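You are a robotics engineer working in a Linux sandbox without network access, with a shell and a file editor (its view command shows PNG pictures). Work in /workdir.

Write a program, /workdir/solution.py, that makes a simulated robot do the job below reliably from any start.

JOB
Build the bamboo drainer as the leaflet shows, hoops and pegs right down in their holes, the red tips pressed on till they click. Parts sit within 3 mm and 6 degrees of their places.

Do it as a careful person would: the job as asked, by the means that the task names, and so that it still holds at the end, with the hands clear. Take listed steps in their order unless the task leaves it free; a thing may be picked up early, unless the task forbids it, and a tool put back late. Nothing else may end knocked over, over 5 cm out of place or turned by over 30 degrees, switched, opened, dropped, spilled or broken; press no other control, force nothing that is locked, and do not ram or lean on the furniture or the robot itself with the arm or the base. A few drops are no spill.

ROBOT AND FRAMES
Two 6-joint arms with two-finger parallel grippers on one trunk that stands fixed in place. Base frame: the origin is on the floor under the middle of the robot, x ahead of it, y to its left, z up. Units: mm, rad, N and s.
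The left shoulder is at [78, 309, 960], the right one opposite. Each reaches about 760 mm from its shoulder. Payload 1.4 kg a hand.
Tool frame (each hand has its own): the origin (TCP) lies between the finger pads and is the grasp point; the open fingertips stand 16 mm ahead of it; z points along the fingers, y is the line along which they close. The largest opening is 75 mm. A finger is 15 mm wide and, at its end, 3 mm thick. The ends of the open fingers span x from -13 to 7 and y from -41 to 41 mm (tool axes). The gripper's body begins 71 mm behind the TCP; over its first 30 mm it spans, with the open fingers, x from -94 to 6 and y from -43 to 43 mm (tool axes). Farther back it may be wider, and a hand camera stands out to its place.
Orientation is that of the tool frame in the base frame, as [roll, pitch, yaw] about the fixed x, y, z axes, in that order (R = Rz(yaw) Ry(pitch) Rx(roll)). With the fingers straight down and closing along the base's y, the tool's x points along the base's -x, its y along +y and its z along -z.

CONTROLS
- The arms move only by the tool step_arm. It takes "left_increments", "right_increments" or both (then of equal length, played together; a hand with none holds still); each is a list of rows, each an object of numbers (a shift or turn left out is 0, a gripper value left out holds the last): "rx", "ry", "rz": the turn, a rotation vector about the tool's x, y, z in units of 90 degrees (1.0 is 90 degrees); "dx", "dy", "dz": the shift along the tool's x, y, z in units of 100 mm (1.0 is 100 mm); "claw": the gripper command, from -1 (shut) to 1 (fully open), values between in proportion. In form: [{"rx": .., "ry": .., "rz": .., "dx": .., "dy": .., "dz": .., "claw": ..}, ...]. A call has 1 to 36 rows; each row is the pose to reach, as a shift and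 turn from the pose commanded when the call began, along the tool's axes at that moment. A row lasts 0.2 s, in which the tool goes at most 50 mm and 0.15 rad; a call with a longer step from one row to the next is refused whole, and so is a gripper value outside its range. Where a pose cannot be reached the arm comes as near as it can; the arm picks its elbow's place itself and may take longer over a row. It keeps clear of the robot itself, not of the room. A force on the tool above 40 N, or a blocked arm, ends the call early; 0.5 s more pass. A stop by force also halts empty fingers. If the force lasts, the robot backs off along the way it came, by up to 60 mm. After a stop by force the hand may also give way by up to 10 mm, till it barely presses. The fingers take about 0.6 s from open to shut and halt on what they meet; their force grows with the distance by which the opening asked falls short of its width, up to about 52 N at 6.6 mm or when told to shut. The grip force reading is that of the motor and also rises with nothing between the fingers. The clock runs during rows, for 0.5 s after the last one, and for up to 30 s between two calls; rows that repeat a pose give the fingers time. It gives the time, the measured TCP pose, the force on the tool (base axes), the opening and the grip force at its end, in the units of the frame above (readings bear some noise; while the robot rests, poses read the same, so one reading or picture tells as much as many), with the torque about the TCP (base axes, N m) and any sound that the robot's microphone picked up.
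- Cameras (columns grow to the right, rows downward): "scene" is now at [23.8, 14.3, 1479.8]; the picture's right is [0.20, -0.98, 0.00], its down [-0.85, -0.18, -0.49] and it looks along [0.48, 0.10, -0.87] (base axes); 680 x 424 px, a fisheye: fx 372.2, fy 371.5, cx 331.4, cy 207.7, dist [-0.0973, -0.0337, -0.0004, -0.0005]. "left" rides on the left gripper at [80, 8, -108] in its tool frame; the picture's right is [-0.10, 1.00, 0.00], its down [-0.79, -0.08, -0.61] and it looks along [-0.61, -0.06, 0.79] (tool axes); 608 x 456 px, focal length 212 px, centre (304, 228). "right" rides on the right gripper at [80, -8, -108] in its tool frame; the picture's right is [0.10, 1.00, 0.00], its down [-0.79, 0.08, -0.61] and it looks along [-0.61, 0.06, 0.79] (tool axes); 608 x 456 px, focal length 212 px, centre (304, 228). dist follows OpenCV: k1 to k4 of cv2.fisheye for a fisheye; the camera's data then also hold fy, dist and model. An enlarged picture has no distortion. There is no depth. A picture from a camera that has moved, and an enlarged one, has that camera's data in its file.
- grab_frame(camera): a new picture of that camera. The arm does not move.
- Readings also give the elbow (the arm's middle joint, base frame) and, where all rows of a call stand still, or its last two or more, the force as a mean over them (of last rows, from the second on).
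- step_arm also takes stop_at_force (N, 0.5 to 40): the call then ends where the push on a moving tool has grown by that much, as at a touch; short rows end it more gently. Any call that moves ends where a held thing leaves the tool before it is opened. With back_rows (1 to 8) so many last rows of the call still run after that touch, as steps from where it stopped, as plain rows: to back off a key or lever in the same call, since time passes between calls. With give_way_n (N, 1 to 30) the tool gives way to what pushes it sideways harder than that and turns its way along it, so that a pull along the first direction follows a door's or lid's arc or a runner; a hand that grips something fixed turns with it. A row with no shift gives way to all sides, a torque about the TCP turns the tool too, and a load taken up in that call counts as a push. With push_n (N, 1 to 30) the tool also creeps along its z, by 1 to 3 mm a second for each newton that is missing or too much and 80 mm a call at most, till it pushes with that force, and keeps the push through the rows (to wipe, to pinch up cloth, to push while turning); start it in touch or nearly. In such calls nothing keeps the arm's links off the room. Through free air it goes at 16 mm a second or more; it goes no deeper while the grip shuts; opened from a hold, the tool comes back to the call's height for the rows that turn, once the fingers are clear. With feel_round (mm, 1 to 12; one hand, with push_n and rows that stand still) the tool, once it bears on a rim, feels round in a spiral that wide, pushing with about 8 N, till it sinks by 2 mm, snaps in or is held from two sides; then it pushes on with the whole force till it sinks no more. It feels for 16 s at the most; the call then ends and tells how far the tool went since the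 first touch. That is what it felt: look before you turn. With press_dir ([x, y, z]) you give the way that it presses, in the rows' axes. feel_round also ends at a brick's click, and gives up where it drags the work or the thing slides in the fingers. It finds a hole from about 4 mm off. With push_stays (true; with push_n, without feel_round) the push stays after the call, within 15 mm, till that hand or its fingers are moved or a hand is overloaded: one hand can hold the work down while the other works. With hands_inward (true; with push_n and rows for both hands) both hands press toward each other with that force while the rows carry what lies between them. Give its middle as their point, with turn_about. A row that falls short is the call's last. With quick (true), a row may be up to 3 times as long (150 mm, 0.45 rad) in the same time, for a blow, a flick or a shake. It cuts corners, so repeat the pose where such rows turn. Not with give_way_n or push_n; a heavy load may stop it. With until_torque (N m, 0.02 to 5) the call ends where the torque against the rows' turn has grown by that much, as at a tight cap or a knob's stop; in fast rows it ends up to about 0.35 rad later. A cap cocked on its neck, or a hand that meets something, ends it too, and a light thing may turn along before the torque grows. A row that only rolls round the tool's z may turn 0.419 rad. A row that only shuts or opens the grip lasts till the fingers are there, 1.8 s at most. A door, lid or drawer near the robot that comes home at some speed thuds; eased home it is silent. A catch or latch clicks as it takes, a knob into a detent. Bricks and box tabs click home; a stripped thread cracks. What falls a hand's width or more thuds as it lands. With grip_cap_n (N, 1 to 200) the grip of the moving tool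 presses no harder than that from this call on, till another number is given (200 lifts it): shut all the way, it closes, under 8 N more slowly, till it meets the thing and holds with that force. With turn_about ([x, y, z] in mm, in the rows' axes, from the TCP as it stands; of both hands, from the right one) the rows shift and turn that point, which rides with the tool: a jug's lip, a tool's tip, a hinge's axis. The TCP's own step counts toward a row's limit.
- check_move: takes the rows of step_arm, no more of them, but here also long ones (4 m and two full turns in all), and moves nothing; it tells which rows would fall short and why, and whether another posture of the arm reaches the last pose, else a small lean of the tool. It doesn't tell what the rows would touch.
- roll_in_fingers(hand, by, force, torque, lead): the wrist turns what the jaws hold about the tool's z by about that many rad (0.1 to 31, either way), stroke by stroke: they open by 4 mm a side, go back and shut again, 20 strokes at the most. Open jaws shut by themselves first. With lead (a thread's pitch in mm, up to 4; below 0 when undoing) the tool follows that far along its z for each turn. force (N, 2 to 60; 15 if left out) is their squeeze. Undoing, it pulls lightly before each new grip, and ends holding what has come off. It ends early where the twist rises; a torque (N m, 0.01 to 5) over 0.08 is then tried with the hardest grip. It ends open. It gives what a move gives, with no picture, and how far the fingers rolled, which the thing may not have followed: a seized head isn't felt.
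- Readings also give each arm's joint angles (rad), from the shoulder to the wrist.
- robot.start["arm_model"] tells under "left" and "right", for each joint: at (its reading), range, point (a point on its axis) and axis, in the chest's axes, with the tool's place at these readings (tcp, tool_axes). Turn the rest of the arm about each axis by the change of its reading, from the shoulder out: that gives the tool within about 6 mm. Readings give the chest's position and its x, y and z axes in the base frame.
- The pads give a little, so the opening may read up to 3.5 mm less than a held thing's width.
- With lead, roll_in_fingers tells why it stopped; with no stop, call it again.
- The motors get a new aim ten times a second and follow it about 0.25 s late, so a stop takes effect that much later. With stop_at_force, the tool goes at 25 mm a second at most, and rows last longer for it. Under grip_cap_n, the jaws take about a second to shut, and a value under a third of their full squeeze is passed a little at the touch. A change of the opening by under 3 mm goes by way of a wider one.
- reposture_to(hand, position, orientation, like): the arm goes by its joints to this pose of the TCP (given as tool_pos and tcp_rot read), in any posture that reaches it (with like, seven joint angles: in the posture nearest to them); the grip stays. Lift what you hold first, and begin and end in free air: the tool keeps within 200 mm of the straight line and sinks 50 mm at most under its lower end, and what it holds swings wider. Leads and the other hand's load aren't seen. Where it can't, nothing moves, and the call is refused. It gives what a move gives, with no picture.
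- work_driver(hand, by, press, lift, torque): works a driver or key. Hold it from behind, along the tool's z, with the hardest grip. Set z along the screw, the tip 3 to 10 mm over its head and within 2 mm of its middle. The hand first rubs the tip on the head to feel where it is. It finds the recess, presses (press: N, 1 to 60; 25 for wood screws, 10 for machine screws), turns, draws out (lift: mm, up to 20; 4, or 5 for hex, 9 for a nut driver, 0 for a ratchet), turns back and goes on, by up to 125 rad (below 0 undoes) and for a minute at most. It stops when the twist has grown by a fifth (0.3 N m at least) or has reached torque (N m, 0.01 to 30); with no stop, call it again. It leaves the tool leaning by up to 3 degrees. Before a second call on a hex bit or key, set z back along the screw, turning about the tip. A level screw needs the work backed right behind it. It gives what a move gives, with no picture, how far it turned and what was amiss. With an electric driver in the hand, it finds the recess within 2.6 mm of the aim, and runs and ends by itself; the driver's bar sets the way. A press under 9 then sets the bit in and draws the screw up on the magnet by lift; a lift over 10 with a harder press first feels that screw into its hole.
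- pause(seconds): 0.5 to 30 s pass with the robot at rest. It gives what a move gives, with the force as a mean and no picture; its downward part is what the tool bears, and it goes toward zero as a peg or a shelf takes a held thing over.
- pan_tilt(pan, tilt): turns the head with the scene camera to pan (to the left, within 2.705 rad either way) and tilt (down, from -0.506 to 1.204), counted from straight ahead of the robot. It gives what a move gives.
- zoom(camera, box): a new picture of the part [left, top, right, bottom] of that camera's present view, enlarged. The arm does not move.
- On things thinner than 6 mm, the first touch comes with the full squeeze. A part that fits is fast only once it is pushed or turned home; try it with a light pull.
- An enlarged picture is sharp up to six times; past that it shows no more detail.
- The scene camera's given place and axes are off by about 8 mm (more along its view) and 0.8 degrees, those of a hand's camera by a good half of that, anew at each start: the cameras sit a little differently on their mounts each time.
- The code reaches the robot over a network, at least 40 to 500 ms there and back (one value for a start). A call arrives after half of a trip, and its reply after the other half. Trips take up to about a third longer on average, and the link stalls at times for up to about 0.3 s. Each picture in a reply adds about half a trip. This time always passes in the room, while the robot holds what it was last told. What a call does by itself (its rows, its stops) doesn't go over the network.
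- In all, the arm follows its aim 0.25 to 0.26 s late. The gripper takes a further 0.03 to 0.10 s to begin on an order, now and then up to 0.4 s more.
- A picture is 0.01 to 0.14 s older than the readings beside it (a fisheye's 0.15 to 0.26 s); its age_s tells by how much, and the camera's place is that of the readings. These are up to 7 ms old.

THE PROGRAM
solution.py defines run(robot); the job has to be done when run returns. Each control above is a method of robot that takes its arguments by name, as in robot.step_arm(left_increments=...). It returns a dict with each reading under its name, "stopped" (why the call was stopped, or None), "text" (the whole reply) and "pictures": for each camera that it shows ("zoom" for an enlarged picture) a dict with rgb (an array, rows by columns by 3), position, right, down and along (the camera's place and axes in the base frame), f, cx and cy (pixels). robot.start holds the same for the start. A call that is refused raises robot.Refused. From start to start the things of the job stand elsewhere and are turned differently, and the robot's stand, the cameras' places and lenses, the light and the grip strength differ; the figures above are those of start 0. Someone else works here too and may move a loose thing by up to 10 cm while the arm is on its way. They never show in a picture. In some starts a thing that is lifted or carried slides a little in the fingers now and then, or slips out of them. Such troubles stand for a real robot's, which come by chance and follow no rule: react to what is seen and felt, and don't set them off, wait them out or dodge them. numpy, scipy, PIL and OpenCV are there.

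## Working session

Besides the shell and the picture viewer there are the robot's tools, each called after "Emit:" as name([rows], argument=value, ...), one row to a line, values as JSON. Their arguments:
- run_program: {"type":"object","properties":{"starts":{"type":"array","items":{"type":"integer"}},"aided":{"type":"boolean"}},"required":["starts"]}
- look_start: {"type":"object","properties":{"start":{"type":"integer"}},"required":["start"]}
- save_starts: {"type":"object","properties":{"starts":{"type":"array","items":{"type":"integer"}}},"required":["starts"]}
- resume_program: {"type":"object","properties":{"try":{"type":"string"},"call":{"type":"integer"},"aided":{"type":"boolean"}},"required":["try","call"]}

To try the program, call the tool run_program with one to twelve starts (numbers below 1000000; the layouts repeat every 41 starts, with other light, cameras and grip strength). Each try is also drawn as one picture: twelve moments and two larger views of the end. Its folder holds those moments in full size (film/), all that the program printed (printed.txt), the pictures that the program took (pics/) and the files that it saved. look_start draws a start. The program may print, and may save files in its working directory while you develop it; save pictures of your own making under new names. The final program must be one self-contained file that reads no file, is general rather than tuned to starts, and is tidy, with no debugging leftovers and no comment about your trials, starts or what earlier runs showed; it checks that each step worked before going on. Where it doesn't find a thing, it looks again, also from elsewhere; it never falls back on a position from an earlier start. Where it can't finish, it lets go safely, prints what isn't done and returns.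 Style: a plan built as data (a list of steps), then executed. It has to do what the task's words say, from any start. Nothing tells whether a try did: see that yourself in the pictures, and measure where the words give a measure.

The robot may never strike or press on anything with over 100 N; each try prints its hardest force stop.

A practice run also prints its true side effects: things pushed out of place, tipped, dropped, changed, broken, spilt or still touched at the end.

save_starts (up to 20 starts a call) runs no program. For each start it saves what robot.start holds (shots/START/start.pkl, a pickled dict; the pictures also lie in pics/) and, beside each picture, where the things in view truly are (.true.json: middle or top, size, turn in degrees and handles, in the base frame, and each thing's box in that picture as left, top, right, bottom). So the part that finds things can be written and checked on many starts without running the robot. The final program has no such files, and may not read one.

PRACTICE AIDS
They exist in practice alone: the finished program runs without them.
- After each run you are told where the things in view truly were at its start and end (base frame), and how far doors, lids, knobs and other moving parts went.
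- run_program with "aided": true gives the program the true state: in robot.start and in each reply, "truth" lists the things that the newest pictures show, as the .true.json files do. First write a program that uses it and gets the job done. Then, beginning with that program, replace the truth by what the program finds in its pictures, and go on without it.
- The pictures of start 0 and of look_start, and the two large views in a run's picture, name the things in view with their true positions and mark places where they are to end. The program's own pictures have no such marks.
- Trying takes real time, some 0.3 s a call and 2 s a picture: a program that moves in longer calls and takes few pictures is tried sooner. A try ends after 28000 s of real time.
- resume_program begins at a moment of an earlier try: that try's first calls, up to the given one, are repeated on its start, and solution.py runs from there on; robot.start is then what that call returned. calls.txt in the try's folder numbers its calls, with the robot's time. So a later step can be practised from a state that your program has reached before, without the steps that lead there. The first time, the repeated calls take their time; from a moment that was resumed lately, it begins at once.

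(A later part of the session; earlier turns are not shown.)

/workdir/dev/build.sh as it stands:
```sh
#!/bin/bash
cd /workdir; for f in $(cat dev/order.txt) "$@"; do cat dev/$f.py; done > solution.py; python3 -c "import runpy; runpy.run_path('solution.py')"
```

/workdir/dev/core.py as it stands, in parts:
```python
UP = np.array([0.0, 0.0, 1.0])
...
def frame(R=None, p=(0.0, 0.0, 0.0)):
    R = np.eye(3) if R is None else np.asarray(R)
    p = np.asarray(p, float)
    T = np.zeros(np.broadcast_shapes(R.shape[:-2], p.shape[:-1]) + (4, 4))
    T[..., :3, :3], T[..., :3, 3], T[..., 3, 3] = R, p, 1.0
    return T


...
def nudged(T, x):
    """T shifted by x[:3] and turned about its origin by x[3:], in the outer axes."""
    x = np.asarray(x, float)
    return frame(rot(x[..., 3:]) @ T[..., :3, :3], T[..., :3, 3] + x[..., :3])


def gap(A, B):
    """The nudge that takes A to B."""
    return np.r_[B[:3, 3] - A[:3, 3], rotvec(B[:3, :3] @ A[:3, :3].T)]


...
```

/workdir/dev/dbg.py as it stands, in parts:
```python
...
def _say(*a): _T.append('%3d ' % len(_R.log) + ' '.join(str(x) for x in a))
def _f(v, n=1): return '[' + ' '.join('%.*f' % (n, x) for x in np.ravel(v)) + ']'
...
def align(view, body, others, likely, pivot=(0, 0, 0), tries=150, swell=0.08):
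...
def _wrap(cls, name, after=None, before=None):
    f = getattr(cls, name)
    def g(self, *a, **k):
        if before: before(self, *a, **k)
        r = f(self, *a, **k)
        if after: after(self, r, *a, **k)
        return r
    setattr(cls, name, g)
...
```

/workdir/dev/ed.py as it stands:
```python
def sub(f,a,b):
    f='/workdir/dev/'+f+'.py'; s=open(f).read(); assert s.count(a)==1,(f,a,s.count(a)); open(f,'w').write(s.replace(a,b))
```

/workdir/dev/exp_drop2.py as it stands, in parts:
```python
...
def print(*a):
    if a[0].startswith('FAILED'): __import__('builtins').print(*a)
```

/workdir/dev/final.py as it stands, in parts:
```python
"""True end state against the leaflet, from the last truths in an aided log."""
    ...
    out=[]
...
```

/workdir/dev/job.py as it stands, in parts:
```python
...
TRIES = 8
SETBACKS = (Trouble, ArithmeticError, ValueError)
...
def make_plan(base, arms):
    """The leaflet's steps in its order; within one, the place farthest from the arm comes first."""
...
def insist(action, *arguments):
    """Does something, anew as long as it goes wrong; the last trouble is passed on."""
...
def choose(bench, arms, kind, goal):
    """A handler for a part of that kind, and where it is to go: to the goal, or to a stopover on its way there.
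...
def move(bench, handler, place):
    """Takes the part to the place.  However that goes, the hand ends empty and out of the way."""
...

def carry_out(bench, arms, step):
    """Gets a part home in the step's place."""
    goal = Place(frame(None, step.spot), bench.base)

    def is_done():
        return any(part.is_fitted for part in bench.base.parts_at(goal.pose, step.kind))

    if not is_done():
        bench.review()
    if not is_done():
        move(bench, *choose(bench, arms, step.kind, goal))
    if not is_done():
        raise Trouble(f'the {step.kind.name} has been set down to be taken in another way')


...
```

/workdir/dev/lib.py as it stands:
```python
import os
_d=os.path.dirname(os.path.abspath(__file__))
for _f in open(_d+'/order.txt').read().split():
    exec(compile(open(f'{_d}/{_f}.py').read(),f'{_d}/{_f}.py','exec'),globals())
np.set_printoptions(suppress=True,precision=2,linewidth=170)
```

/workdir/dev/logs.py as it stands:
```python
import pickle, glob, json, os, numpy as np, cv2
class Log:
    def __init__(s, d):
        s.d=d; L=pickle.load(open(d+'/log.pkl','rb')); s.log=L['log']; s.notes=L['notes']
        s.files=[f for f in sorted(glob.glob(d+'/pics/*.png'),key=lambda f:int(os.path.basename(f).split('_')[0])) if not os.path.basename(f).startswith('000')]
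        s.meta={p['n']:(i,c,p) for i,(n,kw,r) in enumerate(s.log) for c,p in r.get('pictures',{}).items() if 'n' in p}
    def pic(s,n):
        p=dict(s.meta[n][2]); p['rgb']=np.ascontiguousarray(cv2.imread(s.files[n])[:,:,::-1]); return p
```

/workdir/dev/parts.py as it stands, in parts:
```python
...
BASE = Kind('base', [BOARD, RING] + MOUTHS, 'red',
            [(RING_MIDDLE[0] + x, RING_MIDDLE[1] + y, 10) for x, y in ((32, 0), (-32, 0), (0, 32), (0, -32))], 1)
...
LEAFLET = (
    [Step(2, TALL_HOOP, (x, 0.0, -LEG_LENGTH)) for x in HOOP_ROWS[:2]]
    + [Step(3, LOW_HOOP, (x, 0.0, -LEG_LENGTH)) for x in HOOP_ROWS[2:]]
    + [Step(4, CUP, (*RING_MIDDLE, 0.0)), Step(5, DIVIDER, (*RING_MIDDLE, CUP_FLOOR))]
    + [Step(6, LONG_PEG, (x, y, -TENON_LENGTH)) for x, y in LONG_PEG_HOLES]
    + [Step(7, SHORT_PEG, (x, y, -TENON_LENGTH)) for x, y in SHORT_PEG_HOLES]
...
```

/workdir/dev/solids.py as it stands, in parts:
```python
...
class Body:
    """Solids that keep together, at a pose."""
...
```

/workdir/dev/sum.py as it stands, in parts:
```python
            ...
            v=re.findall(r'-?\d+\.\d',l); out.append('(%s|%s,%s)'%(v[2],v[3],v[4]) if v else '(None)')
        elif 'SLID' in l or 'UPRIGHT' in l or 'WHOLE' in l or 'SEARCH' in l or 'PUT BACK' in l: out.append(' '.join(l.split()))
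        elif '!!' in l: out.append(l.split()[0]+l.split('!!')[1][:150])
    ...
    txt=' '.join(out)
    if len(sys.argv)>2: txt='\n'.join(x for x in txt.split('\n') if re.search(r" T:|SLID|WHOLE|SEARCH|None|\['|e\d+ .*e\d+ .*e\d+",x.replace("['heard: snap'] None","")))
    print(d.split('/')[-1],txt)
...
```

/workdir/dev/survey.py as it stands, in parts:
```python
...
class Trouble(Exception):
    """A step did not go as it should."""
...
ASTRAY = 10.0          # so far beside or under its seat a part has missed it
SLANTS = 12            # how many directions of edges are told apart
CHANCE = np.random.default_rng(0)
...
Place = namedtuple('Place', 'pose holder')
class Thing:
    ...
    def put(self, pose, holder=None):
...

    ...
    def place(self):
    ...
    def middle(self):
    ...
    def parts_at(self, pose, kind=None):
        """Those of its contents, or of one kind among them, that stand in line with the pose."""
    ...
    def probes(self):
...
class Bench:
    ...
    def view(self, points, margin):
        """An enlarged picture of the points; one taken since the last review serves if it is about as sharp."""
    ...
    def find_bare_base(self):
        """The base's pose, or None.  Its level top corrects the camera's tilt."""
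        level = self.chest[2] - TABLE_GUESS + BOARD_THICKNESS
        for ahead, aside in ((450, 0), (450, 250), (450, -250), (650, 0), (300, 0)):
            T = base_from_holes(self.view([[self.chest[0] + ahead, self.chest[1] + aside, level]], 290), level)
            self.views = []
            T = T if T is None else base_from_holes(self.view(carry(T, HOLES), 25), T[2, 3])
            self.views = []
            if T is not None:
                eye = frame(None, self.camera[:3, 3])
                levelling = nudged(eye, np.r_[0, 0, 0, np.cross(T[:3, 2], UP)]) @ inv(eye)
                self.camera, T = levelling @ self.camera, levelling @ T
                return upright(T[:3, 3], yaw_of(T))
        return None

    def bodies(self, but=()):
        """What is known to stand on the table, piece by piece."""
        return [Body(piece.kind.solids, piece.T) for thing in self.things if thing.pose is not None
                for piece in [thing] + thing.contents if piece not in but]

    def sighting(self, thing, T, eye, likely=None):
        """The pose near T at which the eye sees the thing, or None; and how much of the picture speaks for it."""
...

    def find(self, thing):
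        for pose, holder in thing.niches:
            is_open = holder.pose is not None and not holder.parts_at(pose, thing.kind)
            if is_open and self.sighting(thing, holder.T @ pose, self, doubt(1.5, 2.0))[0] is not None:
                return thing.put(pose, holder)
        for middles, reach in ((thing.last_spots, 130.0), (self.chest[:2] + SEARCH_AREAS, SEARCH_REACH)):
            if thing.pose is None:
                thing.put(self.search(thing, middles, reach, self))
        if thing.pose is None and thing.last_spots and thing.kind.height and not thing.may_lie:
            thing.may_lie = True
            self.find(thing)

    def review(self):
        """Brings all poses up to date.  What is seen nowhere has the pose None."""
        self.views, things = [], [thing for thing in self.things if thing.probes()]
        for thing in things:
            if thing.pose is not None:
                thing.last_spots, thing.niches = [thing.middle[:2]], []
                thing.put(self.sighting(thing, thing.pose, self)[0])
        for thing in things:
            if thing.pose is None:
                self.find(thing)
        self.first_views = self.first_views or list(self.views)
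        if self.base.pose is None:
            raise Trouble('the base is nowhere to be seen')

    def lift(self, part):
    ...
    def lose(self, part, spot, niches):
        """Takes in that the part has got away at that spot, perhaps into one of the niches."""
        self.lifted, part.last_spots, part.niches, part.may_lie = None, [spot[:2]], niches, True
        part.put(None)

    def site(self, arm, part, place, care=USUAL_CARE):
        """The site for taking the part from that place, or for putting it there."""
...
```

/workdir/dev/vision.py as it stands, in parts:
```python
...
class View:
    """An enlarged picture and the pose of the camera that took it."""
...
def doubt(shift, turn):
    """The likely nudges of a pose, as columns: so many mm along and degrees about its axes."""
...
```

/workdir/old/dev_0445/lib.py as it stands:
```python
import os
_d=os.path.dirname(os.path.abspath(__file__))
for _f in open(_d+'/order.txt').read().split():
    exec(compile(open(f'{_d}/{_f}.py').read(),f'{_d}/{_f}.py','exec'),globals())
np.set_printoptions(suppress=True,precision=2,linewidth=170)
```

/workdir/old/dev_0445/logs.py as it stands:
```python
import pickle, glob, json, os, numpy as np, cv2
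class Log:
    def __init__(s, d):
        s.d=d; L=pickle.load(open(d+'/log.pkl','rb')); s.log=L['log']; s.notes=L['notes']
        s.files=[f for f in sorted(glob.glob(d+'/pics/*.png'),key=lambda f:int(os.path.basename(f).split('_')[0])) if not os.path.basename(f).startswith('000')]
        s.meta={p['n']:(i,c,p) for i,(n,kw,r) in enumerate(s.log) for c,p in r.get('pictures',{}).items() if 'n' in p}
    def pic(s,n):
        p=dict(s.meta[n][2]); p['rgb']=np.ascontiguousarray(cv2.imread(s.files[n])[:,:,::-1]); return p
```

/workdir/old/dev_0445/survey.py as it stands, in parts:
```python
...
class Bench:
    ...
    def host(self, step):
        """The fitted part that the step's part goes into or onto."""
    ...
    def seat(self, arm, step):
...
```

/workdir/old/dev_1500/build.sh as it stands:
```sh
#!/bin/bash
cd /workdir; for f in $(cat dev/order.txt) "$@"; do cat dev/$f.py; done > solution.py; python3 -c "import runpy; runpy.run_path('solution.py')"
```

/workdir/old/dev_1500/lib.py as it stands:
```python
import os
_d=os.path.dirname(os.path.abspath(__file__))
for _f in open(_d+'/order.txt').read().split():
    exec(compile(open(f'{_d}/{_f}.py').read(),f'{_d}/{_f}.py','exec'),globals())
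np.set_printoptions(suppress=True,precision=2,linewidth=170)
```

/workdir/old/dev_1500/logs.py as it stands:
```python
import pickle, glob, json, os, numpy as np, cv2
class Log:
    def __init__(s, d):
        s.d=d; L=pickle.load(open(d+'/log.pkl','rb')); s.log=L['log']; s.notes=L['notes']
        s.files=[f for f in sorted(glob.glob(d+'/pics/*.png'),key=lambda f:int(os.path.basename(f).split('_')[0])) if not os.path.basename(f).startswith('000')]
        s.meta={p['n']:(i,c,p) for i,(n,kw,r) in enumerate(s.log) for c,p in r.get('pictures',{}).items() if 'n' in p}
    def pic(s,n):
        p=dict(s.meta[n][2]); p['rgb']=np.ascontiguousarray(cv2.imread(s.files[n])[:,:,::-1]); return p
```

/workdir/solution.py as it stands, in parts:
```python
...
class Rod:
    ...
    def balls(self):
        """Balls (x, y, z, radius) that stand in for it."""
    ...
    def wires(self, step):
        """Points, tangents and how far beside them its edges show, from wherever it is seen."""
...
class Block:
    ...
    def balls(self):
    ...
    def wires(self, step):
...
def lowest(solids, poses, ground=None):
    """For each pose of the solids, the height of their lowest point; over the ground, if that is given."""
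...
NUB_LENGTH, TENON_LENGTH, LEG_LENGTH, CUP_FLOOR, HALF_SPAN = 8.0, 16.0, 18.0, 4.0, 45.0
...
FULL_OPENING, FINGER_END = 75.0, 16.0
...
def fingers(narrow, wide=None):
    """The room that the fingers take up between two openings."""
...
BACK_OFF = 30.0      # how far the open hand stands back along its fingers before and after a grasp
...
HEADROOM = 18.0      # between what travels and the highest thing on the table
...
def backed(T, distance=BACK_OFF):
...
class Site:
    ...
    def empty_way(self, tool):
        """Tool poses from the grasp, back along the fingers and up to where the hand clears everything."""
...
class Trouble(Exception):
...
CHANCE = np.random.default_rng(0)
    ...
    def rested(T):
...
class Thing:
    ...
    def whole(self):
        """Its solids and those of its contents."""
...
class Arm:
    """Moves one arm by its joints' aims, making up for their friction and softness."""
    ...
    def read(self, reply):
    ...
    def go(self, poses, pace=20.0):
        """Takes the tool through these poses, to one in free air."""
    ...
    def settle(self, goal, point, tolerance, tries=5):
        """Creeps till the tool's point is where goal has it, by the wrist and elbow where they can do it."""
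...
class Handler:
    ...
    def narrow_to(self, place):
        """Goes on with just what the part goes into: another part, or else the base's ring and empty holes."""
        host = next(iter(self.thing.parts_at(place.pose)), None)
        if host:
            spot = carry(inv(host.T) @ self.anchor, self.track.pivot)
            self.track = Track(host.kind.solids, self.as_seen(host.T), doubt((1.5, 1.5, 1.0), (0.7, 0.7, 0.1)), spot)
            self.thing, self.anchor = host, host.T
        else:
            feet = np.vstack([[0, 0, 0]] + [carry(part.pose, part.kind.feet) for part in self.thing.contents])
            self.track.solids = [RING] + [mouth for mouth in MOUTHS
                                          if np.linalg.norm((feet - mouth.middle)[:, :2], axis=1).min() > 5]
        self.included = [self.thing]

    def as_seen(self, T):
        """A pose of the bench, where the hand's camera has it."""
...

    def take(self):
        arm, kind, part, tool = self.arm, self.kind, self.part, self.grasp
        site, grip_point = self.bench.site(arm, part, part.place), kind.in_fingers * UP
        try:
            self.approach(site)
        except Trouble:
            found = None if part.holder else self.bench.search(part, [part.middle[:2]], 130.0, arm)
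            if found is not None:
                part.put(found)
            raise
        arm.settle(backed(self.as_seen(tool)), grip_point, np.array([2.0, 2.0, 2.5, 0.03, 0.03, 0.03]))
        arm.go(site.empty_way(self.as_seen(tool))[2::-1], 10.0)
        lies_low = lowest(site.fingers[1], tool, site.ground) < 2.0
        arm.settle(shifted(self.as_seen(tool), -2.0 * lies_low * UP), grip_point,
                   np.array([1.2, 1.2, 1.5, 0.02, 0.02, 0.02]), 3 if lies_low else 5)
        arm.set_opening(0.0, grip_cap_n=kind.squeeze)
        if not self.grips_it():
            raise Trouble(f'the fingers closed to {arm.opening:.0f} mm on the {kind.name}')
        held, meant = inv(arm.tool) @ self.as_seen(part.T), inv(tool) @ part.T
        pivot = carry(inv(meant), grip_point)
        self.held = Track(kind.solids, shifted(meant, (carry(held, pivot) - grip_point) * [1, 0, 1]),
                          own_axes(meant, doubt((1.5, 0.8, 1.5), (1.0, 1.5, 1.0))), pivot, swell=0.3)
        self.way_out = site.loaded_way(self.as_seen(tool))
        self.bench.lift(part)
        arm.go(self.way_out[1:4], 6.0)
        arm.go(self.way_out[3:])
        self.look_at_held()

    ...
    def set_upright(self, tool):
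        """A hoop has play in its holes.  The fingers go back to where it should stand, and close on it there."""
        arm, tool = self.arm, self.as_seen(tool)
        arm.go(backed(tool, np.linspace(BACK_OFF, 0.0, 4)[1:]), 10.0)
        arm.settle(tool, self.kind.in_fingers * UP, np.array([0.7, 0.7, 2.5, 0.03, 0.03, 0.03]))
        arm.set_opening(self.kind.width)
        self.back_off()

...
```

```bash
cd /workdir; cat dev/head.py; cat dev/vision.py
```

```text
from collections import namedtuple
from copy import copy
from dataclasses import dataclass

import cv2
import numpy as np
from scipy.optimize import least_squares
from scipy.spatial import ConvexHull
from scipy.spatial.transform import Rotation


# ---------------------------------------------------------------- pictures

FAINT_EDGE = 0.015     # change of brightness per pixel, as a share, that counts as half an edge
CHANGE = 0.15          # change of colour, as a share of the brightness, that counts as one
EDGE_SAMPLES = 40      # how many edge points count as independent
MOST_ZOOM = 5.5


class View:
    """An enlarged picture and the pose of the camera that took it."""

    def __init__(self, picture, T):
        self.rgb, self.T = picture['rgb'], T
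        self.f, self.centre = picture['f'], np.array([picture['cx'], picture['cy']])
        self.size = np.array(self.rgb.shape[1::-1])
        r, g, b = cv2.split(cv2.GaussianBlur(self.rgb.astype(np.float32), (0, 0), 0.7))
        self.tones = np.dstack([(r + g + b) / 3, r - g, g - b])

    def project(self, points, T=None):
        c = carry(inv(self.T if T is None else T), points)
        return c[..., :2] / np.maximum(c[..., 2:], 1e-3) * self.f + self.centre

    def on_level(self, pixels, z):
        """Where the pixels' rays meet the level z."""
        rays = np.c_[(pixels - self.centre) / self.f, np.ones(len(pixels))] @ self.T[:3, :3].T
        return self.T[:3, 3] + rays * (z - self.T[2, 3]) / np.minimum(rays[:, 2:], -1e-6)

    def inside(self, pixels, border=0):
        return ((pixels > border) & (pixels < self.size - border)).all(-1)

    def outline(self, body, others=(), apart=7.0):
        """The body's edge points that show in the picture: points, pixels, picture normals, swelling."""
        eye = self.T[:3, 3]
        points, tangents, swelling = body.edges(eye, apart * np.linalg.norm(body.T[:3, 3] - eye) / self.f)
        pixels = self.project(points)
        keep = self.inside(pixels, 5) & (np.abs((unit(points - eye) * tangents).sum(1)) < 0.985)
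        keep[keep] = ~hidden([body, *others], eye, points[keep])
        points, pixels = points[keep], pixels[keep]
        along = unit(self.project(points + 0.05 * tangents[keep]) - pixels)
        return points, pixels, along[:, ::-1] * [1, -1], swelling[keep]

    def covered(self, bodies):
        """A mask of the pixels that the bodies take up, leaving out boards."""
        mask = np.zeros(self.rgb.shape[:2], np.uint8)
        for body in bodies:
            for solid in body.solids:
                pixels = self.project(Body([solid], body.T).edges(self.T[:3, 3], 3.0)[0])
                if solid.reach < 100 and len(pixels):
                    cv2.fillConvexPoly(mask, cv2.convexHull(pixels.astype(np.int32)), 1)
        return cv2.dilate(mask, np.ones((5, 5), np.uint8)) > 0

    def edged(self, bodies):
        """A mask of the pixels on the bodies' edges."""
        mask = np.zeros(self.rgb.shape[:2], np.uint8)
        for body in bodies:
            mask[tuple(self.outline(body, apart=2.0)[1].astype(int).T[::-1])] = 1
        return cv2.dilate(mask, np.ones((7, 7), np.uint8)) > 0

    def changed_since(self, older):
        """A mask of the pixels that look other than in some older pictures from the same spot."""
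        pixels = np.dstack(np.meshgrid(*[np.arange(count) + 0.5 for count in self.size]))
        points, mask = carry(self.T, np.dstack([pixels - self.centre, np.full(pixels.shape[:2], self.f)])), True
        for old in older:
            then = old.project(points)
            a = cv2.remap(old.tones, (then - 0.5).astype(np.float32), None, cv2.INTER_LINEAR)
            b = cv2.GaussianBlur(self.tones, (0, 0), 0.7 * np.sqrt(max((self.f / old.f) ** 2 - 1, 0.01)))
            mask = mask & (~old.inside(then, 3) | (np.linalg.norm(a - b, axis=2) > CHANGE * (b[..., 0] + 12)))
        return cv2.dilate(np.uint8(mask), np.ones((7, 7), np.uint8)) > 0

    def crossings(self, pixels, normals, reach):
        """The edges that cross each normal within reach: offsets (px) and weights, n by k."""
        offsets = np.arange(-reach - 3, reach + 4, dtype=np.float32)
        line = pixels[:, None] + offsets[:, None] * normals[:, None] - 0.5
        tones = 0.0
        for aside in (-3.0, -1.5, 0.0, 1.5, 3.0):
            spot = (line + aside * normals[:, None, ::-1] * [1, -1]).astype(np.float32)
            tones = tones + cv2.remap(self.tones, spot, None, cv2.INTER_LINEAR, borderMode=cv2.BORDER_REPLICATE) / 5
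        slope = np.linalg.norm(tones[:, 2:] - tones[:, :-2], axis=2) / 2
        before, here, after = slope[:, :-2], slope[:, 1:-1], slope[:, 2:]
        peak = (here > before) & (here >= after)
        weight = peak * here ** 2 / (here ** 2 + (FAINT_EDGE * (tones[:, 2:-2, 0] + 12.0)) ** 2)
        place = offsets[2:-2] + 0.5 * (after - before) / np.maximum(2 * here - before - after, 1e-9) * peak
        best = np.argsort(-weight, axis=1)[:, :2 + reach // 4]
        return np.take_along_axis(place, best, 1), np.take_along_axis(weight, best, 1)

    def leverage(self, points, normals, pivot):
        """How far each edge point moves along its normal (px) for a nudge about the pivot."""
        c = carry(inv(self.T), points)
        pull = np.c_[normals, -(normals * c[:, :2]).sum(1) / c[:, 2]] * self.f / c[:, 2:] @ self.T[:3, :3].T
        return np.c_[pull, np.cross(points - pivot, pull)]


def told_pose(picture):
    u, _, v = np.linalg.svd(np.array([picture['right'], picture['down'], picture['along']]).T)
    return frame(u @ v, picture['position'])


def enlarged(robot, camera, pixels, whole, shape):
    """A picture of the part of the camera's view that holds the pixels; shape is its size at no zoom."""
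    whole, shape = np.array(whole, float), np.array(shape, float)
    low, high = np.clip(pixels.min(0), 0, whole), np.clip(pixels.max(0), 0, whole)
    size = shape * np.clip(((high - low) / shape).max(), 1 / MOST_ZOOM, (whole / shape).min())
    corner = np.clip((low + high - size) / 2, 0, whole - size)
    return robot.zoom(camera=camera, box=[int(round(v)) for v in (*corner, *(corner + size))])['pictures']['zoom']


def doubt(shift, turn):
    """The likely nudges of a pose, as columns: so many mm along and degrees about its axes."""
    return np.diag(np.r_[np.broadcast_to(shift, 3), np.radians(np.broadcast_to(turn, 3))])


def own_axes(T, likely):
    """Likely nudges that are given in the outer axes, in those of T."""
    return np.kron(np.eye(2), T[:3, :3].T) @ likely


def joined(*doubts):
    u, s, _ = np.linalg.svd(np.hstack(doubts))
    return u * s


def slack_in(firmness):
    """The likely errors, as columns, of values that are known so firmly."""
    values, vectors = np.linalg.eigh(firmness)
    return vectors / np.sqrt(np.maximum(values, 1.0))


Fit = namedtuple('Fit', 'T support count spread')


def align(view, body, others, likely, pivot=(0, 0, 0), tries=150, swell=0.08):
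    """The pose near the body's at which its edges lie best on those in the picture.

    likely: the likely nudges about the pivot, both in the body's frame; others may hide it; its rods may
    look thicker or thinner by swell.  Gives the pose, the share of edge points that lie on an edge, their
    number, and the nudges that are still likely."""
    axes = np.kron(np.eye(2), body.T[:3, :3])
    centre = frame(None, carry(body.T, pivot))
    state, chance = np.zeros(7), np.random.default_rng(0)

    def posed():
        return nudged(centre, axes @ likely @ state[:6]) @ inv(centre) @ body.T

    for play, count in ((1e3, tries), (3.0, tries // 2), (1e-3, 0), (1e-3, 0)):
        points, pixels, normals, swelling = view.outline(body.at(posed()), others)
        if len(points) < 8:
            return Fit(body.T, 0.0, len(points), likely)
        J = view.leverage(points, normals, carry(posed(), pivot))
        J = np.c_[J @ axes @ likely, swell * (J[:, :3] * swelling).sum(1)]
        scatter = slack_in(J.T @ J / (len(J) * play ** 2) + np.eye(7))
        typical = np.percentile(np.linalg.norm(J @ scatter, axis=1), 80)
        offsets, weights = view.crossings(pixels + state[6] * J[:, 6:] * normals, normals,
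                                          int(np.clip(3 * typical + 4, 4, 70)))
        steps = np.vstack([np.zeros(7), 1.2 * chance.normal(size=(count, 7)) @ scatter.T])
        worth = min(1.0, EDGE_SAMPLES / len(J))
        for width in np.geomspace(max(typical / 3, 1.5), 1.2, 8):
            merit = weights * np.exp(-0.5 * ((offsets - (steps @ J.T)[..., None]) / width) ** 2)
            targets, merit = offsets[np.arange(len(J)), merit.argmax(2)], merit.max(2)
            rating = worth * merit.sum(1) - 0.25 * ((state + steps) ** 2).sum(1)
            firmness = 2 * worth * merit / width ** 2
            H = (firmness[:, None] * J.T) @ J + np.eye(7)
            steps = np.linalg.solve(H, ((firmness * targets) @ J - state)[..., None])[..., 0]
            best = np.argsort(-rating)[:max(1, int(len(steps) * 0.7))]
            steps = steps[best]
        state = state + steps[0]
    return Fit(posed(), merit[best[0]].mean(), len(J), joined(likely @ slack_in(H[best[0]])[:6]))


def dark_spots(view):
    """The middles and areas (px) of small dark spots on bright wood."""
    red = view.rgb[:, :, 0].astype(np.float32)
    ground = cv2.morphologyEx(red, cv2.MORPH_CLOSE, np.ones((51, 51), np.uint8))
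    count, labels, stats, _ = cv2.connectedComponentsWithStats((red < 0.6 * ground).astype(np.uint8))
    spots = []
    for i, (x, y, w, h, area) in enumerate(stats):
        if area < 8 or max(w, h) > 50 or min(x, y) < 5 or x + w > view.size[0] - 5 or y + h > view.size[1] - 5:
            continue
        patch = np.s_[y - 5:y + h + 5, x - 5:x + w + 5]
        away = cv2.distanceTransform((labels[patch] != i).astype(np.uint8), cv2.DIST_L2, 3)
        wood = view.rgb[patch][(away > 2.5) & (away <= 5)].astype(float)
        r, g, b = np.median(wood, 0)
        if r > 1.15 * b and g > 0.55 * r and wood[:, 0].std() < 0.1 * r and red[patch][away == 0].min() < 0.7 * r:
            share = np.clip((1 - red[patch] / r) * 2 - 0.3, 0, 1) * (away <= 2.5)
            rows, columns = np.indices(share.shape)
            spots.append([(columns * share).sum() / share.sum() + x - 4.5,
                          (rows * share).sum() / share.sum() + y - 4.5, share.sum()])
    return np.array(spots).reshape(-1, 3)
```

```bash
cd /workdir; cat > dev/audit.py <<'E'
"""Support in the scene camera for parts that are / are not on the base."""
import sys,glob,collections,re; sys.path.insert(0,'dev')
from lib import *
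from logs import Log
R=collections.defaultdict(list)
for d in sorted(glob.glob('runs/'+sys.argv[1]+'*')):
    L=Log(d); b=next(x for x in L.log[0][2]['truth'] if x['name']=='drainer base')
    fits=[(int(l.split()[0]),[float(v) for v in re.findall(r'-?\d+\.\d',l)[:3]]) for l in open(d+'/trace.txt') if ' FIT ' in l and 'base' in l]
    seen=set()
    for call,tag,*a in L.notes:
        if tag!='fit': continue
        n,_,sup,T,T0,cam=a
        if n in seen or L.meta[n][1]!='zoom' or L.log[L.meta[n][0]][1]['camera']!='scene' or call<80 or sup<0.55: continue
        if np.linalg.norm(T[:2,3]-b['centre'][:2])>25: continue
        seen.add(n); v=View(L.pic(n),cam); T=nudged(T0,gap(T0,T)*[1,1,1,0,0,1])
        there=[any(c<call and np.linalg.norm(np.array(p)-s.spot)<1 for c,p in fits) for s in LEAFLET]
        bodies=[Body(s.kind.solids,T@frame(None,s.spot)) for s in LEAFLET]
        nxt=[i for i,t in enumerate(there) if not t][:1]
        for i,s in enumerate(LEAFLET):
            if there[i] or i in nxt:
                others=[Body(BASE.solids,T)]+[x for j,x in enumerate(bodies) if there[j] and j!=i]
                f=align(v,bodies[i],others,doubt(1.0,1.5),s.kind.height/2*UP,tries=30)
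                R[s.kind.name,there[i]].append((f.support,f.count,d[-3:],n))
for k in sorted(R):
    s=np.array([x[0] for x in R[k]]); c=np.array([x[1] for x in R[k]])
    print(k,len(s),'support',np.round(np.percentile(s,[0,5,50,95,100]),2),'count',np.percentile(c,[0,50]), min(R[k])[2:] if k[1] else max(R[k])[2:])
E
time python3 dev/audit.py 031
```

```text
Traceback (most recent call last):
  File "/workdir/dev/audit.py", line 13, in <module>
    if n in seen or L.meta[n][1]!='zoom' or L.log[L.meta[n][0]][1]['camera']!='scene' or call<80 or sup<0.55: continue
                    ~~~~~~^^^
KeyError: None

real	0m0.737s
user	0m0.801s
sys	0m0.102s
```

```bash
cd /workdir; sed -i 's/if n in seen or L.meta/if n is None or n in seen or L.meta/' dev/audit.py; time python3 dev/audit.py 031
```

```text
('cup', False) 13 support [0.22 0.23 0.26 0.37 0.38] count [ 73. 120.] ('t91', 108)
('cup', True) 111 support [0.91 0.91 0.94 0.96 0.96] count [ 94. 119.] ('t91', 196)
('divider', False) 12 support [0.24 0.24 0.28 0.31 0.31] count [60. 67.] ('t96', 124)
('divider', True) 99 support [0.82 0.82 0.9  0.94 0.95] count [61. 67.] ('t98', 138)
('long peg', False) 24 support [0.08 0.09 0.14 0.25 0.26] count [76.  80.5] ('t86', 126)
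('long peg', True) 162 support [0.91 0.93 0.95 0.98 0.99] count [38. 79.] ('101', 176)
('low hoop', False) 24 support [0.1  0.1  0.15 0.24 0.26] count [72. 82.] ('t86', 76)
('low hoop', True) 260 support [0.71 0.73 0.86 0.95 0.95] count [66. 83.] ('101', 131)
('red tip', False) 51 support [0.18 0.23 0.32 0.46 0.48] count [28. 30.] ('t98', 204)
('red tip', True) 75 support [0.93 0.94 0.96 0.99 0.99] count [27. 29.] ('t98', 204)
('short peg', False) 24 support [0.09 0.1  0.15 0.22 0.33] count [62. 63.] ('t99', 171)
('short peg', True) 114 support [0.86 0.87 0.91 0.98 0.99] count [28. 63.] ('t98', 164)
('tall hoop', False) 37 support [0.09 0.1  0.17 0.27 0.41] count [ 61. 113.] ('t86', 61)
('tall hoop', True) 309 support [0.77 0.79 0.87 0.96 0.98] count [ 82. 113.] ('101', 195)
real	0m29.851s
user	0m29.144s
sys	0m0.552s
```

```bash
cd /workdir/dev && python3 - <<'E'
from ed import sub
# --- survey: audit
sub('survey', """    def find(self, thing):
        for pose, holder in thing.niches:
            is_open = holder.pose is not None and not holder.parts_at(pose, thing.kind)
            if is_open and self.sighting(thing, holder.T @ pose, self, doubt(1.5, 2.0))[0] is not None:
                return thing.put(pose, holder)
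""", """    def shows(self, part, T):
        \"\"\"Whether the part is seen at that pose, give or take the play of a seat.\"\"\"
        body = Body(part.kind.solids, T)
        return align(self.view(body.balls()[:, :3], 15.0), body, self.bodies([part]), doubt(1.0, 1.5),
                     part.kind.height / 2 * UP, tries=30).support > SHOWN

    def find(self, thing):
        for pose, holder in thing.niches:
            is_open = holder.pose is not None and not holder.parts_at(pose, thing.kind)
            if is_open and self.shows(thing, holder.T @ pose):
                return thing.put(pose, holder)
""")
sub('survey', """        self.views, things = [], [thing for thing in self.things if thing.probes()]
        for thing in things:
            if thing.pose is not None:
                thing.last_spots, thing.niches = [thing.middle[:2]], []
                thing.put(self.sighting(thing, thing.pose, self)[0])
        for thing in things:
            if thing.pose is None:
                self.find(thing)
        self.first_views = self.first_views or list(self.views)
        if self.base.pose is None:
            raise Trouble('the base is nowhere to be seen')
""", """        self.views = []
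        for thing in self.things:
            if thing.pose is not None and thing.probes():
                thing.last_spots, thing.niches = [thing.middle[:2]], []
                thing.put(self.sighting(thing, thing.pose, self)[0])
        if self.base.pose is None:
            self.find(self.base)
        if self.base.pose is None:
            raise Trouble('the base is nowhere to be seen')
        for part in [part for part in self.base.contents if not self.shows(part, part.T)]:
            self.lose(part, part.middle, [part.place])
        for thing in self.things:
            if thing.pose is None and thing.probes():
                self.find(thing)
        self.first_views = self.first_views or list(self.views)
""")
sub('survey', """        self.lifted, part.last_spots, part.niches, part.may_lie = None, [spot[:2]], niches, True
        part.put(None)
""", """        self.lifted = None if part is self.lifted else self.lifted
        part.last_spots, part.niches, part.may_lie = [spot[:2]], niches, True
        part.put(None)
""")
sub('survey', """SLANTS = 12 """, """SHOWN = 0.58           # the share of its edges that tells that a part is there
SLANTS = 12 """)
# --- skills
sub('skills', """    def take(self):
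        arm, kind, part, tool""", """    def reach_in(self, tool):
        \"\"\"The open hand lines up where it stands back from that pose, and goes to it along its fingers.\"\"\"
        self.arm.settle(backed(tool), self.kind.in_fingers * UP, np.array([2.0, 2.0, 2.5, 0.03, 0.03, 0.03]))
        self.arm.go(backed(tool, np.linspace(BACK_OFF, 0.0, 4)[1:]), 10.0)

    def take(self):
        arm, kind, part, tool""")
sub('skills', """        arm.settle(backed(self.as_seen(tool)), grip_point, np.array([2.0, 2.0, 2.5, 0.03, 0.03, 0.03]))
        arm.go(site.empty_way(self.as_seen(tool))[2::-1], 10.0)
""", """        self.reach_in(self.as_seen(tool))
""")
sub('skills', """        arm.go(backed(tool, np.linspace(BACK_OFF, 0.0, 4)[1:]), 10.0)
        arm.settle(tool, self.kind.in_fingers * UP, np.array([0.7""", """        arm.go(backed(tool, np.array([1.5, 1.0]) * BACK_OFF), 10.0)    # a run-up takes up the joints' friction
        self.reach_in(tool)
        arm.settle(tool, self.kind.in_fingers * UP, np.array([0.7""")
sub('skills', """            self.thing, self.anchor = host, host.T
        else:
""", """            self.thing, self.anchor = host, host.T
        elif place.pose[2, 3] > CUP_FLOOR / 2:
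            raise Trouble(f'the part that takes the {self.kind.name} is not in its place')
        else:
""")
# --- job
s=open('job.py').read()
s=s[:s.index('def carry_out(')]+'''def undone(bench, steps):
    return [step for step in steps
            if not any(part.is_fitted for part in bench.base.parts_at(frame(None, step.spot), step.kind))]


def carry_out(bench, arms, plan):
    """Has a go at the first step that is not done and looks the table over, till it shows all of them done."""
    goes = []
    while undone(bench, plan):
        step = undone(bench, plan)[0]
        if goes.count(step) == TRIES:
            raise Trouble(f'the {step.kind.name} could not be fitted')
        if step not in goes:
            bench.failed = []
        goes.append(step)
        try:
            move(bench, *choose(bench, arms, step.kind, Place(frame(None, step.spot), bench.base)))
        except SETBACKS as trouble:
            print(f'Once more: {trouble}.')
        insist(bench.review)


def run(robot):
    bench = None
    try:
        arms = [Arm(robot, side) for side in ('left', 'right')]
        for arm in arms:
            insist(arm.park, lowest(fingers(FULL_OPENING), arm.tool) - HEADROOM)
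        bench = insist(Bench, robot)
        insist(bench.review)
        for arm in arms:
            insist(calibrate, arm, bench)
        carry_out(bench, arms, make_plan(bench.base.T, arms))
        print('The drainer is built.')
    except (*SETBACKS, robot.Refused) as trouble:
        print(f'Stopped: {trouble}.')
        for step in undone(bench, LEAFLET) if bench else LEAFLET:
            print(f'Not done: step {step.number}, a {step.kind.name}.')
'''
open('job.py','w').write(s)
h=open('head.py').read()
open('head.py','w').write('''"""Builds the bamboo drainer: hoops, cup, divider, pegs and red tips, in the leaflet's order.

The scene camera finds the base, the packings and the loose parts by fitting their shapes to the edges in its pictures.
Each arm then learns its own errors by looking at the base's holes.  For every step of the plan a grasp is chosen that
suits both ends of the way; the hand's camera guides the taking and the fitting, and the last millimetres are felt.
A step counts as done once the part is seen down in its place (a tip: heard to click), and stays so only as long as
the scene camera shows it there.  Units: mm, rad and N; poses are 4 x 4 matrices.
"""
'''+h)
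E
cat >> dbg.py <<'E'
_wrap(Bench, 'shows', after=lambda b, r, part, T: not r and _say(' NOT SHOWN', part.kind.name, _f(T[:3, 3], 0)))
E
sed -i "s/'UPRIGHT' in l or/'UPRIGHT' in l or 'NOT SHOWN' in l or/; s/ T:|SLID|/ T:|SLID|SHOWN|/" sum.py
cd .. && bash dev/build.sh && awk 'length>120{print FILENAME": "FNR": "length}' solution.py; python3 -m pyflakes solution.py 2>&1 | head; grep -n 'likely' dev/survey.py
```

```text
solution.py: 963: 122
solution.py: 966: 122
solution.py: 1132: 121
python3.13: No module named pyflakes
270:    def sighting(self, thing, T, eye, likely=None):
272:        body, is_level = Body(thing.whole(), T), likely is None and T[2, 2] > 0.9999
273:        if likely is None:
274:            likely = doubt((2.5, 2.5, 0.3), (0.05, 0.05, 2.0)) if is_level else doubt((2.5, 2.5, 1.5), 4.0)
276:        fit = align(view, body, self.bodies([thing] + thing.contents) + eye.in_the_way(), own_axes(T, likely),
```

```bash
cd /workdir/dev && python3 - <<'E'
from ed import sub
sub('survey', """    def sighting(self, thing, T, eye, likely=None):""", """    def sighting(self, thing, T, eye):""")
sub('survey', """        body, is_level = Body(thing.whole(), T), likely is None and T[2, 2] > 0.9999
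        if likely is None:
            likely = doubt((2.5, 2.5, 0.3), (0.05, 0.05, 2.0)) if is_level else doubt((2.5, 2.5, 1.5), 4.0)
""", """        body, is_level = Body(thing.whole(), T), T[2, 2] > 0.9999
        likely = doubt((2.5, 2.5, 0.3), (0.05, 0.05, 2.0)) if is_level else doubt((2.5, 2.5, 1.5), 4.0)
""")
sub('survey', """    poses = rested(frame(turns, CHANCE.choice(spots, len(turns))) @ frame(None, -CHANCE.choice(wires[:, :3], len(turns))))
""", """    anchors = frame(None, -CHANCE.choice(wires[:, :3], len(turns)))
    poses = rested(frame(turns, CHANCE.choice(spots, len(turns))) @ anchors)
""")
sub('survey', """        gains = np.array([cv2.GaussianBlur(cv2.dilate(each, width), (0, 0), blur * scale) for each in edges]) - 0.3 * free
""", """        gains = np.array([cv2.GaussianBlur(cv2.dilate(each, width), (0, 0), blur * scale) - 0.3 * free
                          for each in edges])
""")
sub('survey', """        standing, fallen = ([T for _, T in sorted(each, key=lambda guess: -guess[0])[:6]] for each in (standing, fallen))
""", """        standing, fallen = ([T for _, T in sorted(rated, key=lambda pair: -pair[0])[:6]]
                            for rated in (standing, fallen))
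""")
E
cat >> dbg.py <<'E'
E
cd .. && bash dev/build.sh && awk 'length>120{print FILENAME": "FNR": "length}' solution.py; cat > dev/unused.py <<'E'
import ast,re,collections
src=open('/workdir/solution.py').read(); t=ast.parse(src)
uses=collections.Counter()
for n in ast.walk(t):
    if isinstance(n,ast.Name) and isinstance(n.ctx,ast.Load): uses[n.id]+=1
    if isinstance(n,ast.Attribute) and isinstance(n.ctx,ast.Load): uses[n.attr]+=1
    if isinstance(n,ast.keyword) and n.arg: uses[n.arg]+=0
for n in ast.walk(t):
    names=[]
    if isinstance(n,(ast.FunctionDef,ast.ClassDef)): names=[n.name]
    if isinstance(n,ast.Name) and isinstance(n.ctx,ast.Store): names=[n.id]
    if isinstance(n,ast.Attribute) and isinstance(n.ctx,ast.Store): names=[n.attr]
    if isinstance(n,ast.alias): names=[n.asname or n.name]
    for x in names:
        if not uses[x] and not x.startswith('_') and x!='run': print('unused',x,n.lineno)
for f in ast.walk(t):
    if isinstance(f,ast.FunctionDef):
        loads={n.id for n in ast.walk(f) if isinstance(n,ast.Name) and isinstance(n.ctx,ast.Load)}
        for n in ast.walk(f):
            x=n.id if isinstance(n,ast.Name) and isinstance(n.ctx,ast.Store) else n.arg if isinstance(n,ast.arg) else None
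            if x and x not in loads and x not in('_','self'): print('local',f.name,x,n.lineno)
E
python3 dev/unused.py; bash dev/build.sh rec dbg; cp -r dev old/dev_1640
```

```text
unused wrap 84
local dark_spots count 531
local edges eye 270
```

Emit:
run_program(starts=[135,123], aided=true)

```text
start 135: the program ran to its end; ended at 1618 s after 849 calls; force stops 0; side effects: none; picture: runs/032_start135/film.png
truly, at the start (base frame, mm): drainer base middle [529.0, -75.0, 758.0], turned 99.0 degrees; tall plate hoop middle [421.0, 264.0, 801.0], turned -87.0 degrees; tall plate hoop middle [426.0, 176.0, 801.0], turned -87.0 degrees; low plate hoop middle [419.0, 308.0, 783.0], turned -87.0 degrees; low plate hoop middle [424.0, 220.0, 783.0], turned -87.0 degrees; cutlery cup middle [522.0, 305.0, 805.0], turned 53.0 degrees; cup divider middle [560.0, 204.0, 815.0], turned -87.0 degrees; long cup peg middle [571.0, -370.0, 810.0], turned -95.0 degrees; long cup peg middle [565.0, -440.0, 810.0], turned -95.0 degrees; short cup peg middle [506.0, -364.0, 790.0], turned -95.0 degrees; short cup peg middle [500.0, -434.0, 790.0], turned -95.0 degrees; peg tip middle [441.0, -358.0, 770.0], turned 85.0 degrees; peg tip middle [438.0, -442.0, 770.0], turned 66.0 degrees; peg tip middle [390.0, -353.0, 770.0], turned 85.0 degrees; peg tip middle [383.0, -423.0, 770.0], turned 85.0 degrees; hoop packing middle [482.0, 245.0, 750.0], turned -87.0 degrees
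truly, at the end (base frame, mm): drainer base middle [529.0, -75.0, 758.0], turned 99.0 degrees; tall plate hoop middle [552.0, -213.0, 805.0], turned -81.0 degrees; tall plate hoop middle [546.0, -177.0, 805.0], turned -81.0 degrees; low plate hoop middle [536.0, -117.0, 787.0], turned -81.0 degrees; low plate hoop middle [541.0, -148.0, 787.0], turned -81.0 degrees; cutlery cup middle [507.0, 46.0, 810.0], turned 169.0 degrees; cup divider middle [508.0, 46.0, 824.0], turned -81.0 degrees; long cup peg middle [466.0, -12.0, 814.0], turned -56.0 degrees; long cup peg middle [477.0, -79.0, 814.0], turned -42.0 degrees; short cup peg middle [575.0, -62.0, 794.0], turned -31.0 degrees; short cup peg middle [564.0, 4.0, 794.0], turned -49.0 degrees; peg tip middle [575.0, -62.0, 843.0], turned 69.0 degrees; peg tip middle [564.0, 4.0, 843.0], turned 91.0 degrees; peg tip middle [466.0, -13.0, 883.0], turned 100.0 degrees; peg tip middle [477.0, -79.0, 883.0], turned 101.0 degrees
The drainer is built.

start 123: the program ran to its end; ended at 1813 s after 902 calls; force stops 0; side effects: none; picture: runs/032_start123/film.png
truly, at the start (base frame, mm): drainer base middle [499.0, -68.0, 758.0], turned 95.0 degrees; tall plate hoop middle [504.0, 266.0, 801.0], turned -85.0 degrees; tall plate hoop middle [511.0, 178.0, 801.0], turned -85.0 degrees; low plate hoop middle [500.0, 310.0, 783.0], turned -85.0 degrees; low plate hoop middle [507.0, 222.0, 783.0], turned -85.0 degrees; cutlery cup middle [636.0, 300.0, 805.0], turned -85.0 degrees; cup divider middle [674.0, 231.0, 815.0], turned 85.0 degrees; long cup peg middle [591.0, -359.0, 810.0], turned -99.0 degrees; long cup peg middle [581.0, -428.0, 810.0], turned -99.0 degrees; short cup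 peg middle [527.0, -349.0, 790.0], turned -99.0 degrees; short cup peg middle [517.0, -418.0, 790.0], turned -99.0 degrees; peg tip middle [463.0, -339.0, 770.0], turned 81.0 degrees; peg tip middle [452.0, -408.0, 770.0], turned 81.0 degrees; peg tip middle [405.0, -299.0, 770.0], turned -86.0 degrees; peg tip middle [377.0, -402.0, 770.0], turned 131.0 degrees; peg packing middle [502.0, -381.0, 750.0], turned -99.0 degrees
truly, at the end (base frame, mm): drainer base middle [500.0, -68.0, 758.0], turned 95.0 degrees; tall plate hoop middle [513.0, -206.0, 805.0], turned -84.0 degrees; tall plate hoop middle [509.0, -174.0, 805.0], turned -85.0 degrees; low plate hoop middle [504.0, -110.0, 787.0], turned -85.0 degrees; low plate hoop middle [506.0, -142.0, 787.0], turned -85.0 degrees; cutlery cup middle [486.0, 55.0, 810.0], turned -110.0 degrees; cup divider middle [487.0, 55.0, 824.0], turned 95.0 degrees; long cup peg middle [441.0, -2.0, 814.0], turned -55.0 degrees; long cup peg middle [447.0, -68.0, 814.0], turned -53.0 degrees; short cup peg middle [540.0, 8.0, 794.0], turned -25.0 degrees; short cup peg middle [547.0, -59.0, 794.0], turned -43.0 degrees; peg tip middle [547.0, -59.0, 843.0], turned 164.0 degrees; peg tip middle [540.0, 8.0, 843.0], turned -160.0 degrees; peg tip middle [447.0, -69.0, 883.0], turned -28.0 degrees; peg tip middle [441.0, -2.0, 883.0], turned -2.0 degrees
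The drainer is built.
```

```bash
cd /workdir; python3 dev/final.py 032; python3 dev/sum.py 032 | grep -E '^0|hoop|SHOWN| T:' | cut -c1-260; grep -h REBASE runs/032*/trace.txt; sed -n '78,88p;266,274p;528,533p' solution.py
```

```text
032_start123  1.0/0 0.4/0 0.5/0 0.3/0 1.1/0 0.2/0 0.6/0 1.2/0 0.3/0 1.5/0 1.3/0 1.2/0 0.3/0 1.5/1
032_start135  2.1/1 2.9/3 0.5/0 0.5/0 0.8/0 0.8/0 0.5/0 0.5/0 1.1/0 1.3/0 0.5/0 0.7/0 1.1/0 1.3/0
032_start123 
  88 tall hoop: e52 e53 (-0.2|1.3,0.2) (-0.6|1.5,0.1) 147 UPRIGHT (-0.3|-2.0,-0.2) 155 UPRIGHT (-0.2|-2.9,-0.2) 162 UPRIGHT (-0.4|-0.1,0.1) 
  181 tall hoop: 197 SLID [-4.3 -0.4 -0.2][-0.1 -3.0 2.9] sup 0.91 e44 (-0.2|1.0,0.2) (-0.9|0.1,0.1) 
  235 low hoop: e38 e38 e41 (2.4|1.2,0.1) (-0.1|-0.1,0.0) 
  324 low hoop: e31 (0.8|0.8,0.2) (0.4|-0.2,0.0) 
032_start135 
  83 tall hoop: e59 e59 e61 (0.4|-0.5,-0.1) (-0.4|1.6,0.1) 161 UPRIGHT (-0.3|-2.4,-0.3) 169 UPRIGHT (-0.5|-2.8,-0.5) 177 UPRIGHT (-0.3|-2.9,-0.5) 
  192 tall hoop: e51 (-0.3|0.3,0.5) (-1.2|-2.6,-0.6) 235 UPRIGHT (-1.3|-2.7,-0.3) 245 UPRIGHT (-0.7|-2.9,-0.4) 258 UPRIGHT (-0.6|-3.0,-0.3) 
  273 low hoop: e46 (-0.1|1.7,0.0) (-1.1|0.2,-0.6) 
  325 low hoop: e39 (0.2|1.5,0.1) (-0.0|-0.4,-0.2) 


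def yaw_of(T):
    return np.arctan2(T[1, 0], T[0, 0])


def wrap(angle, period=2 * np.pi):
    return (angle + period / 2) % period - period / 2


# ---------------------------------------------------------------- kinematics
    def hides(self, eye, p, skin):
        first, last = span(-1e7, -skin, self.faces[:, :3] @ eye + self.faces[:, 3], (p - eye) @ self.faces[:, :3].T)
        return np.maximum(first.max(1), 0) < np.minimum(last.min(1), 1)

    def edges(self, eye, step):
        points, tangents = [np.zeros((0, 3))], [np.zeros((0, 3))]
        for a, b in self.lines:
            t = spaced(np.linalg.norm(b - a), step)
            points.append(a + np.outer(t, b - a))
    """The middles and areas (px) of small dark spots on bright wood."""
    red = view.rgb[:, :, 0].astype(np.float32)
    ground = cv2.morphologyEx(red, cv2.MORPH_CLOSE, np.ones((51, 51), np.uint8))
    count, labels, stats, _ = cv2.connectedComponentsWithStats((red < 0.6 * ground).astype(np.uint8))
    spots = []
    for i, (x, y, w, h, area) in enumerate(stats):
```

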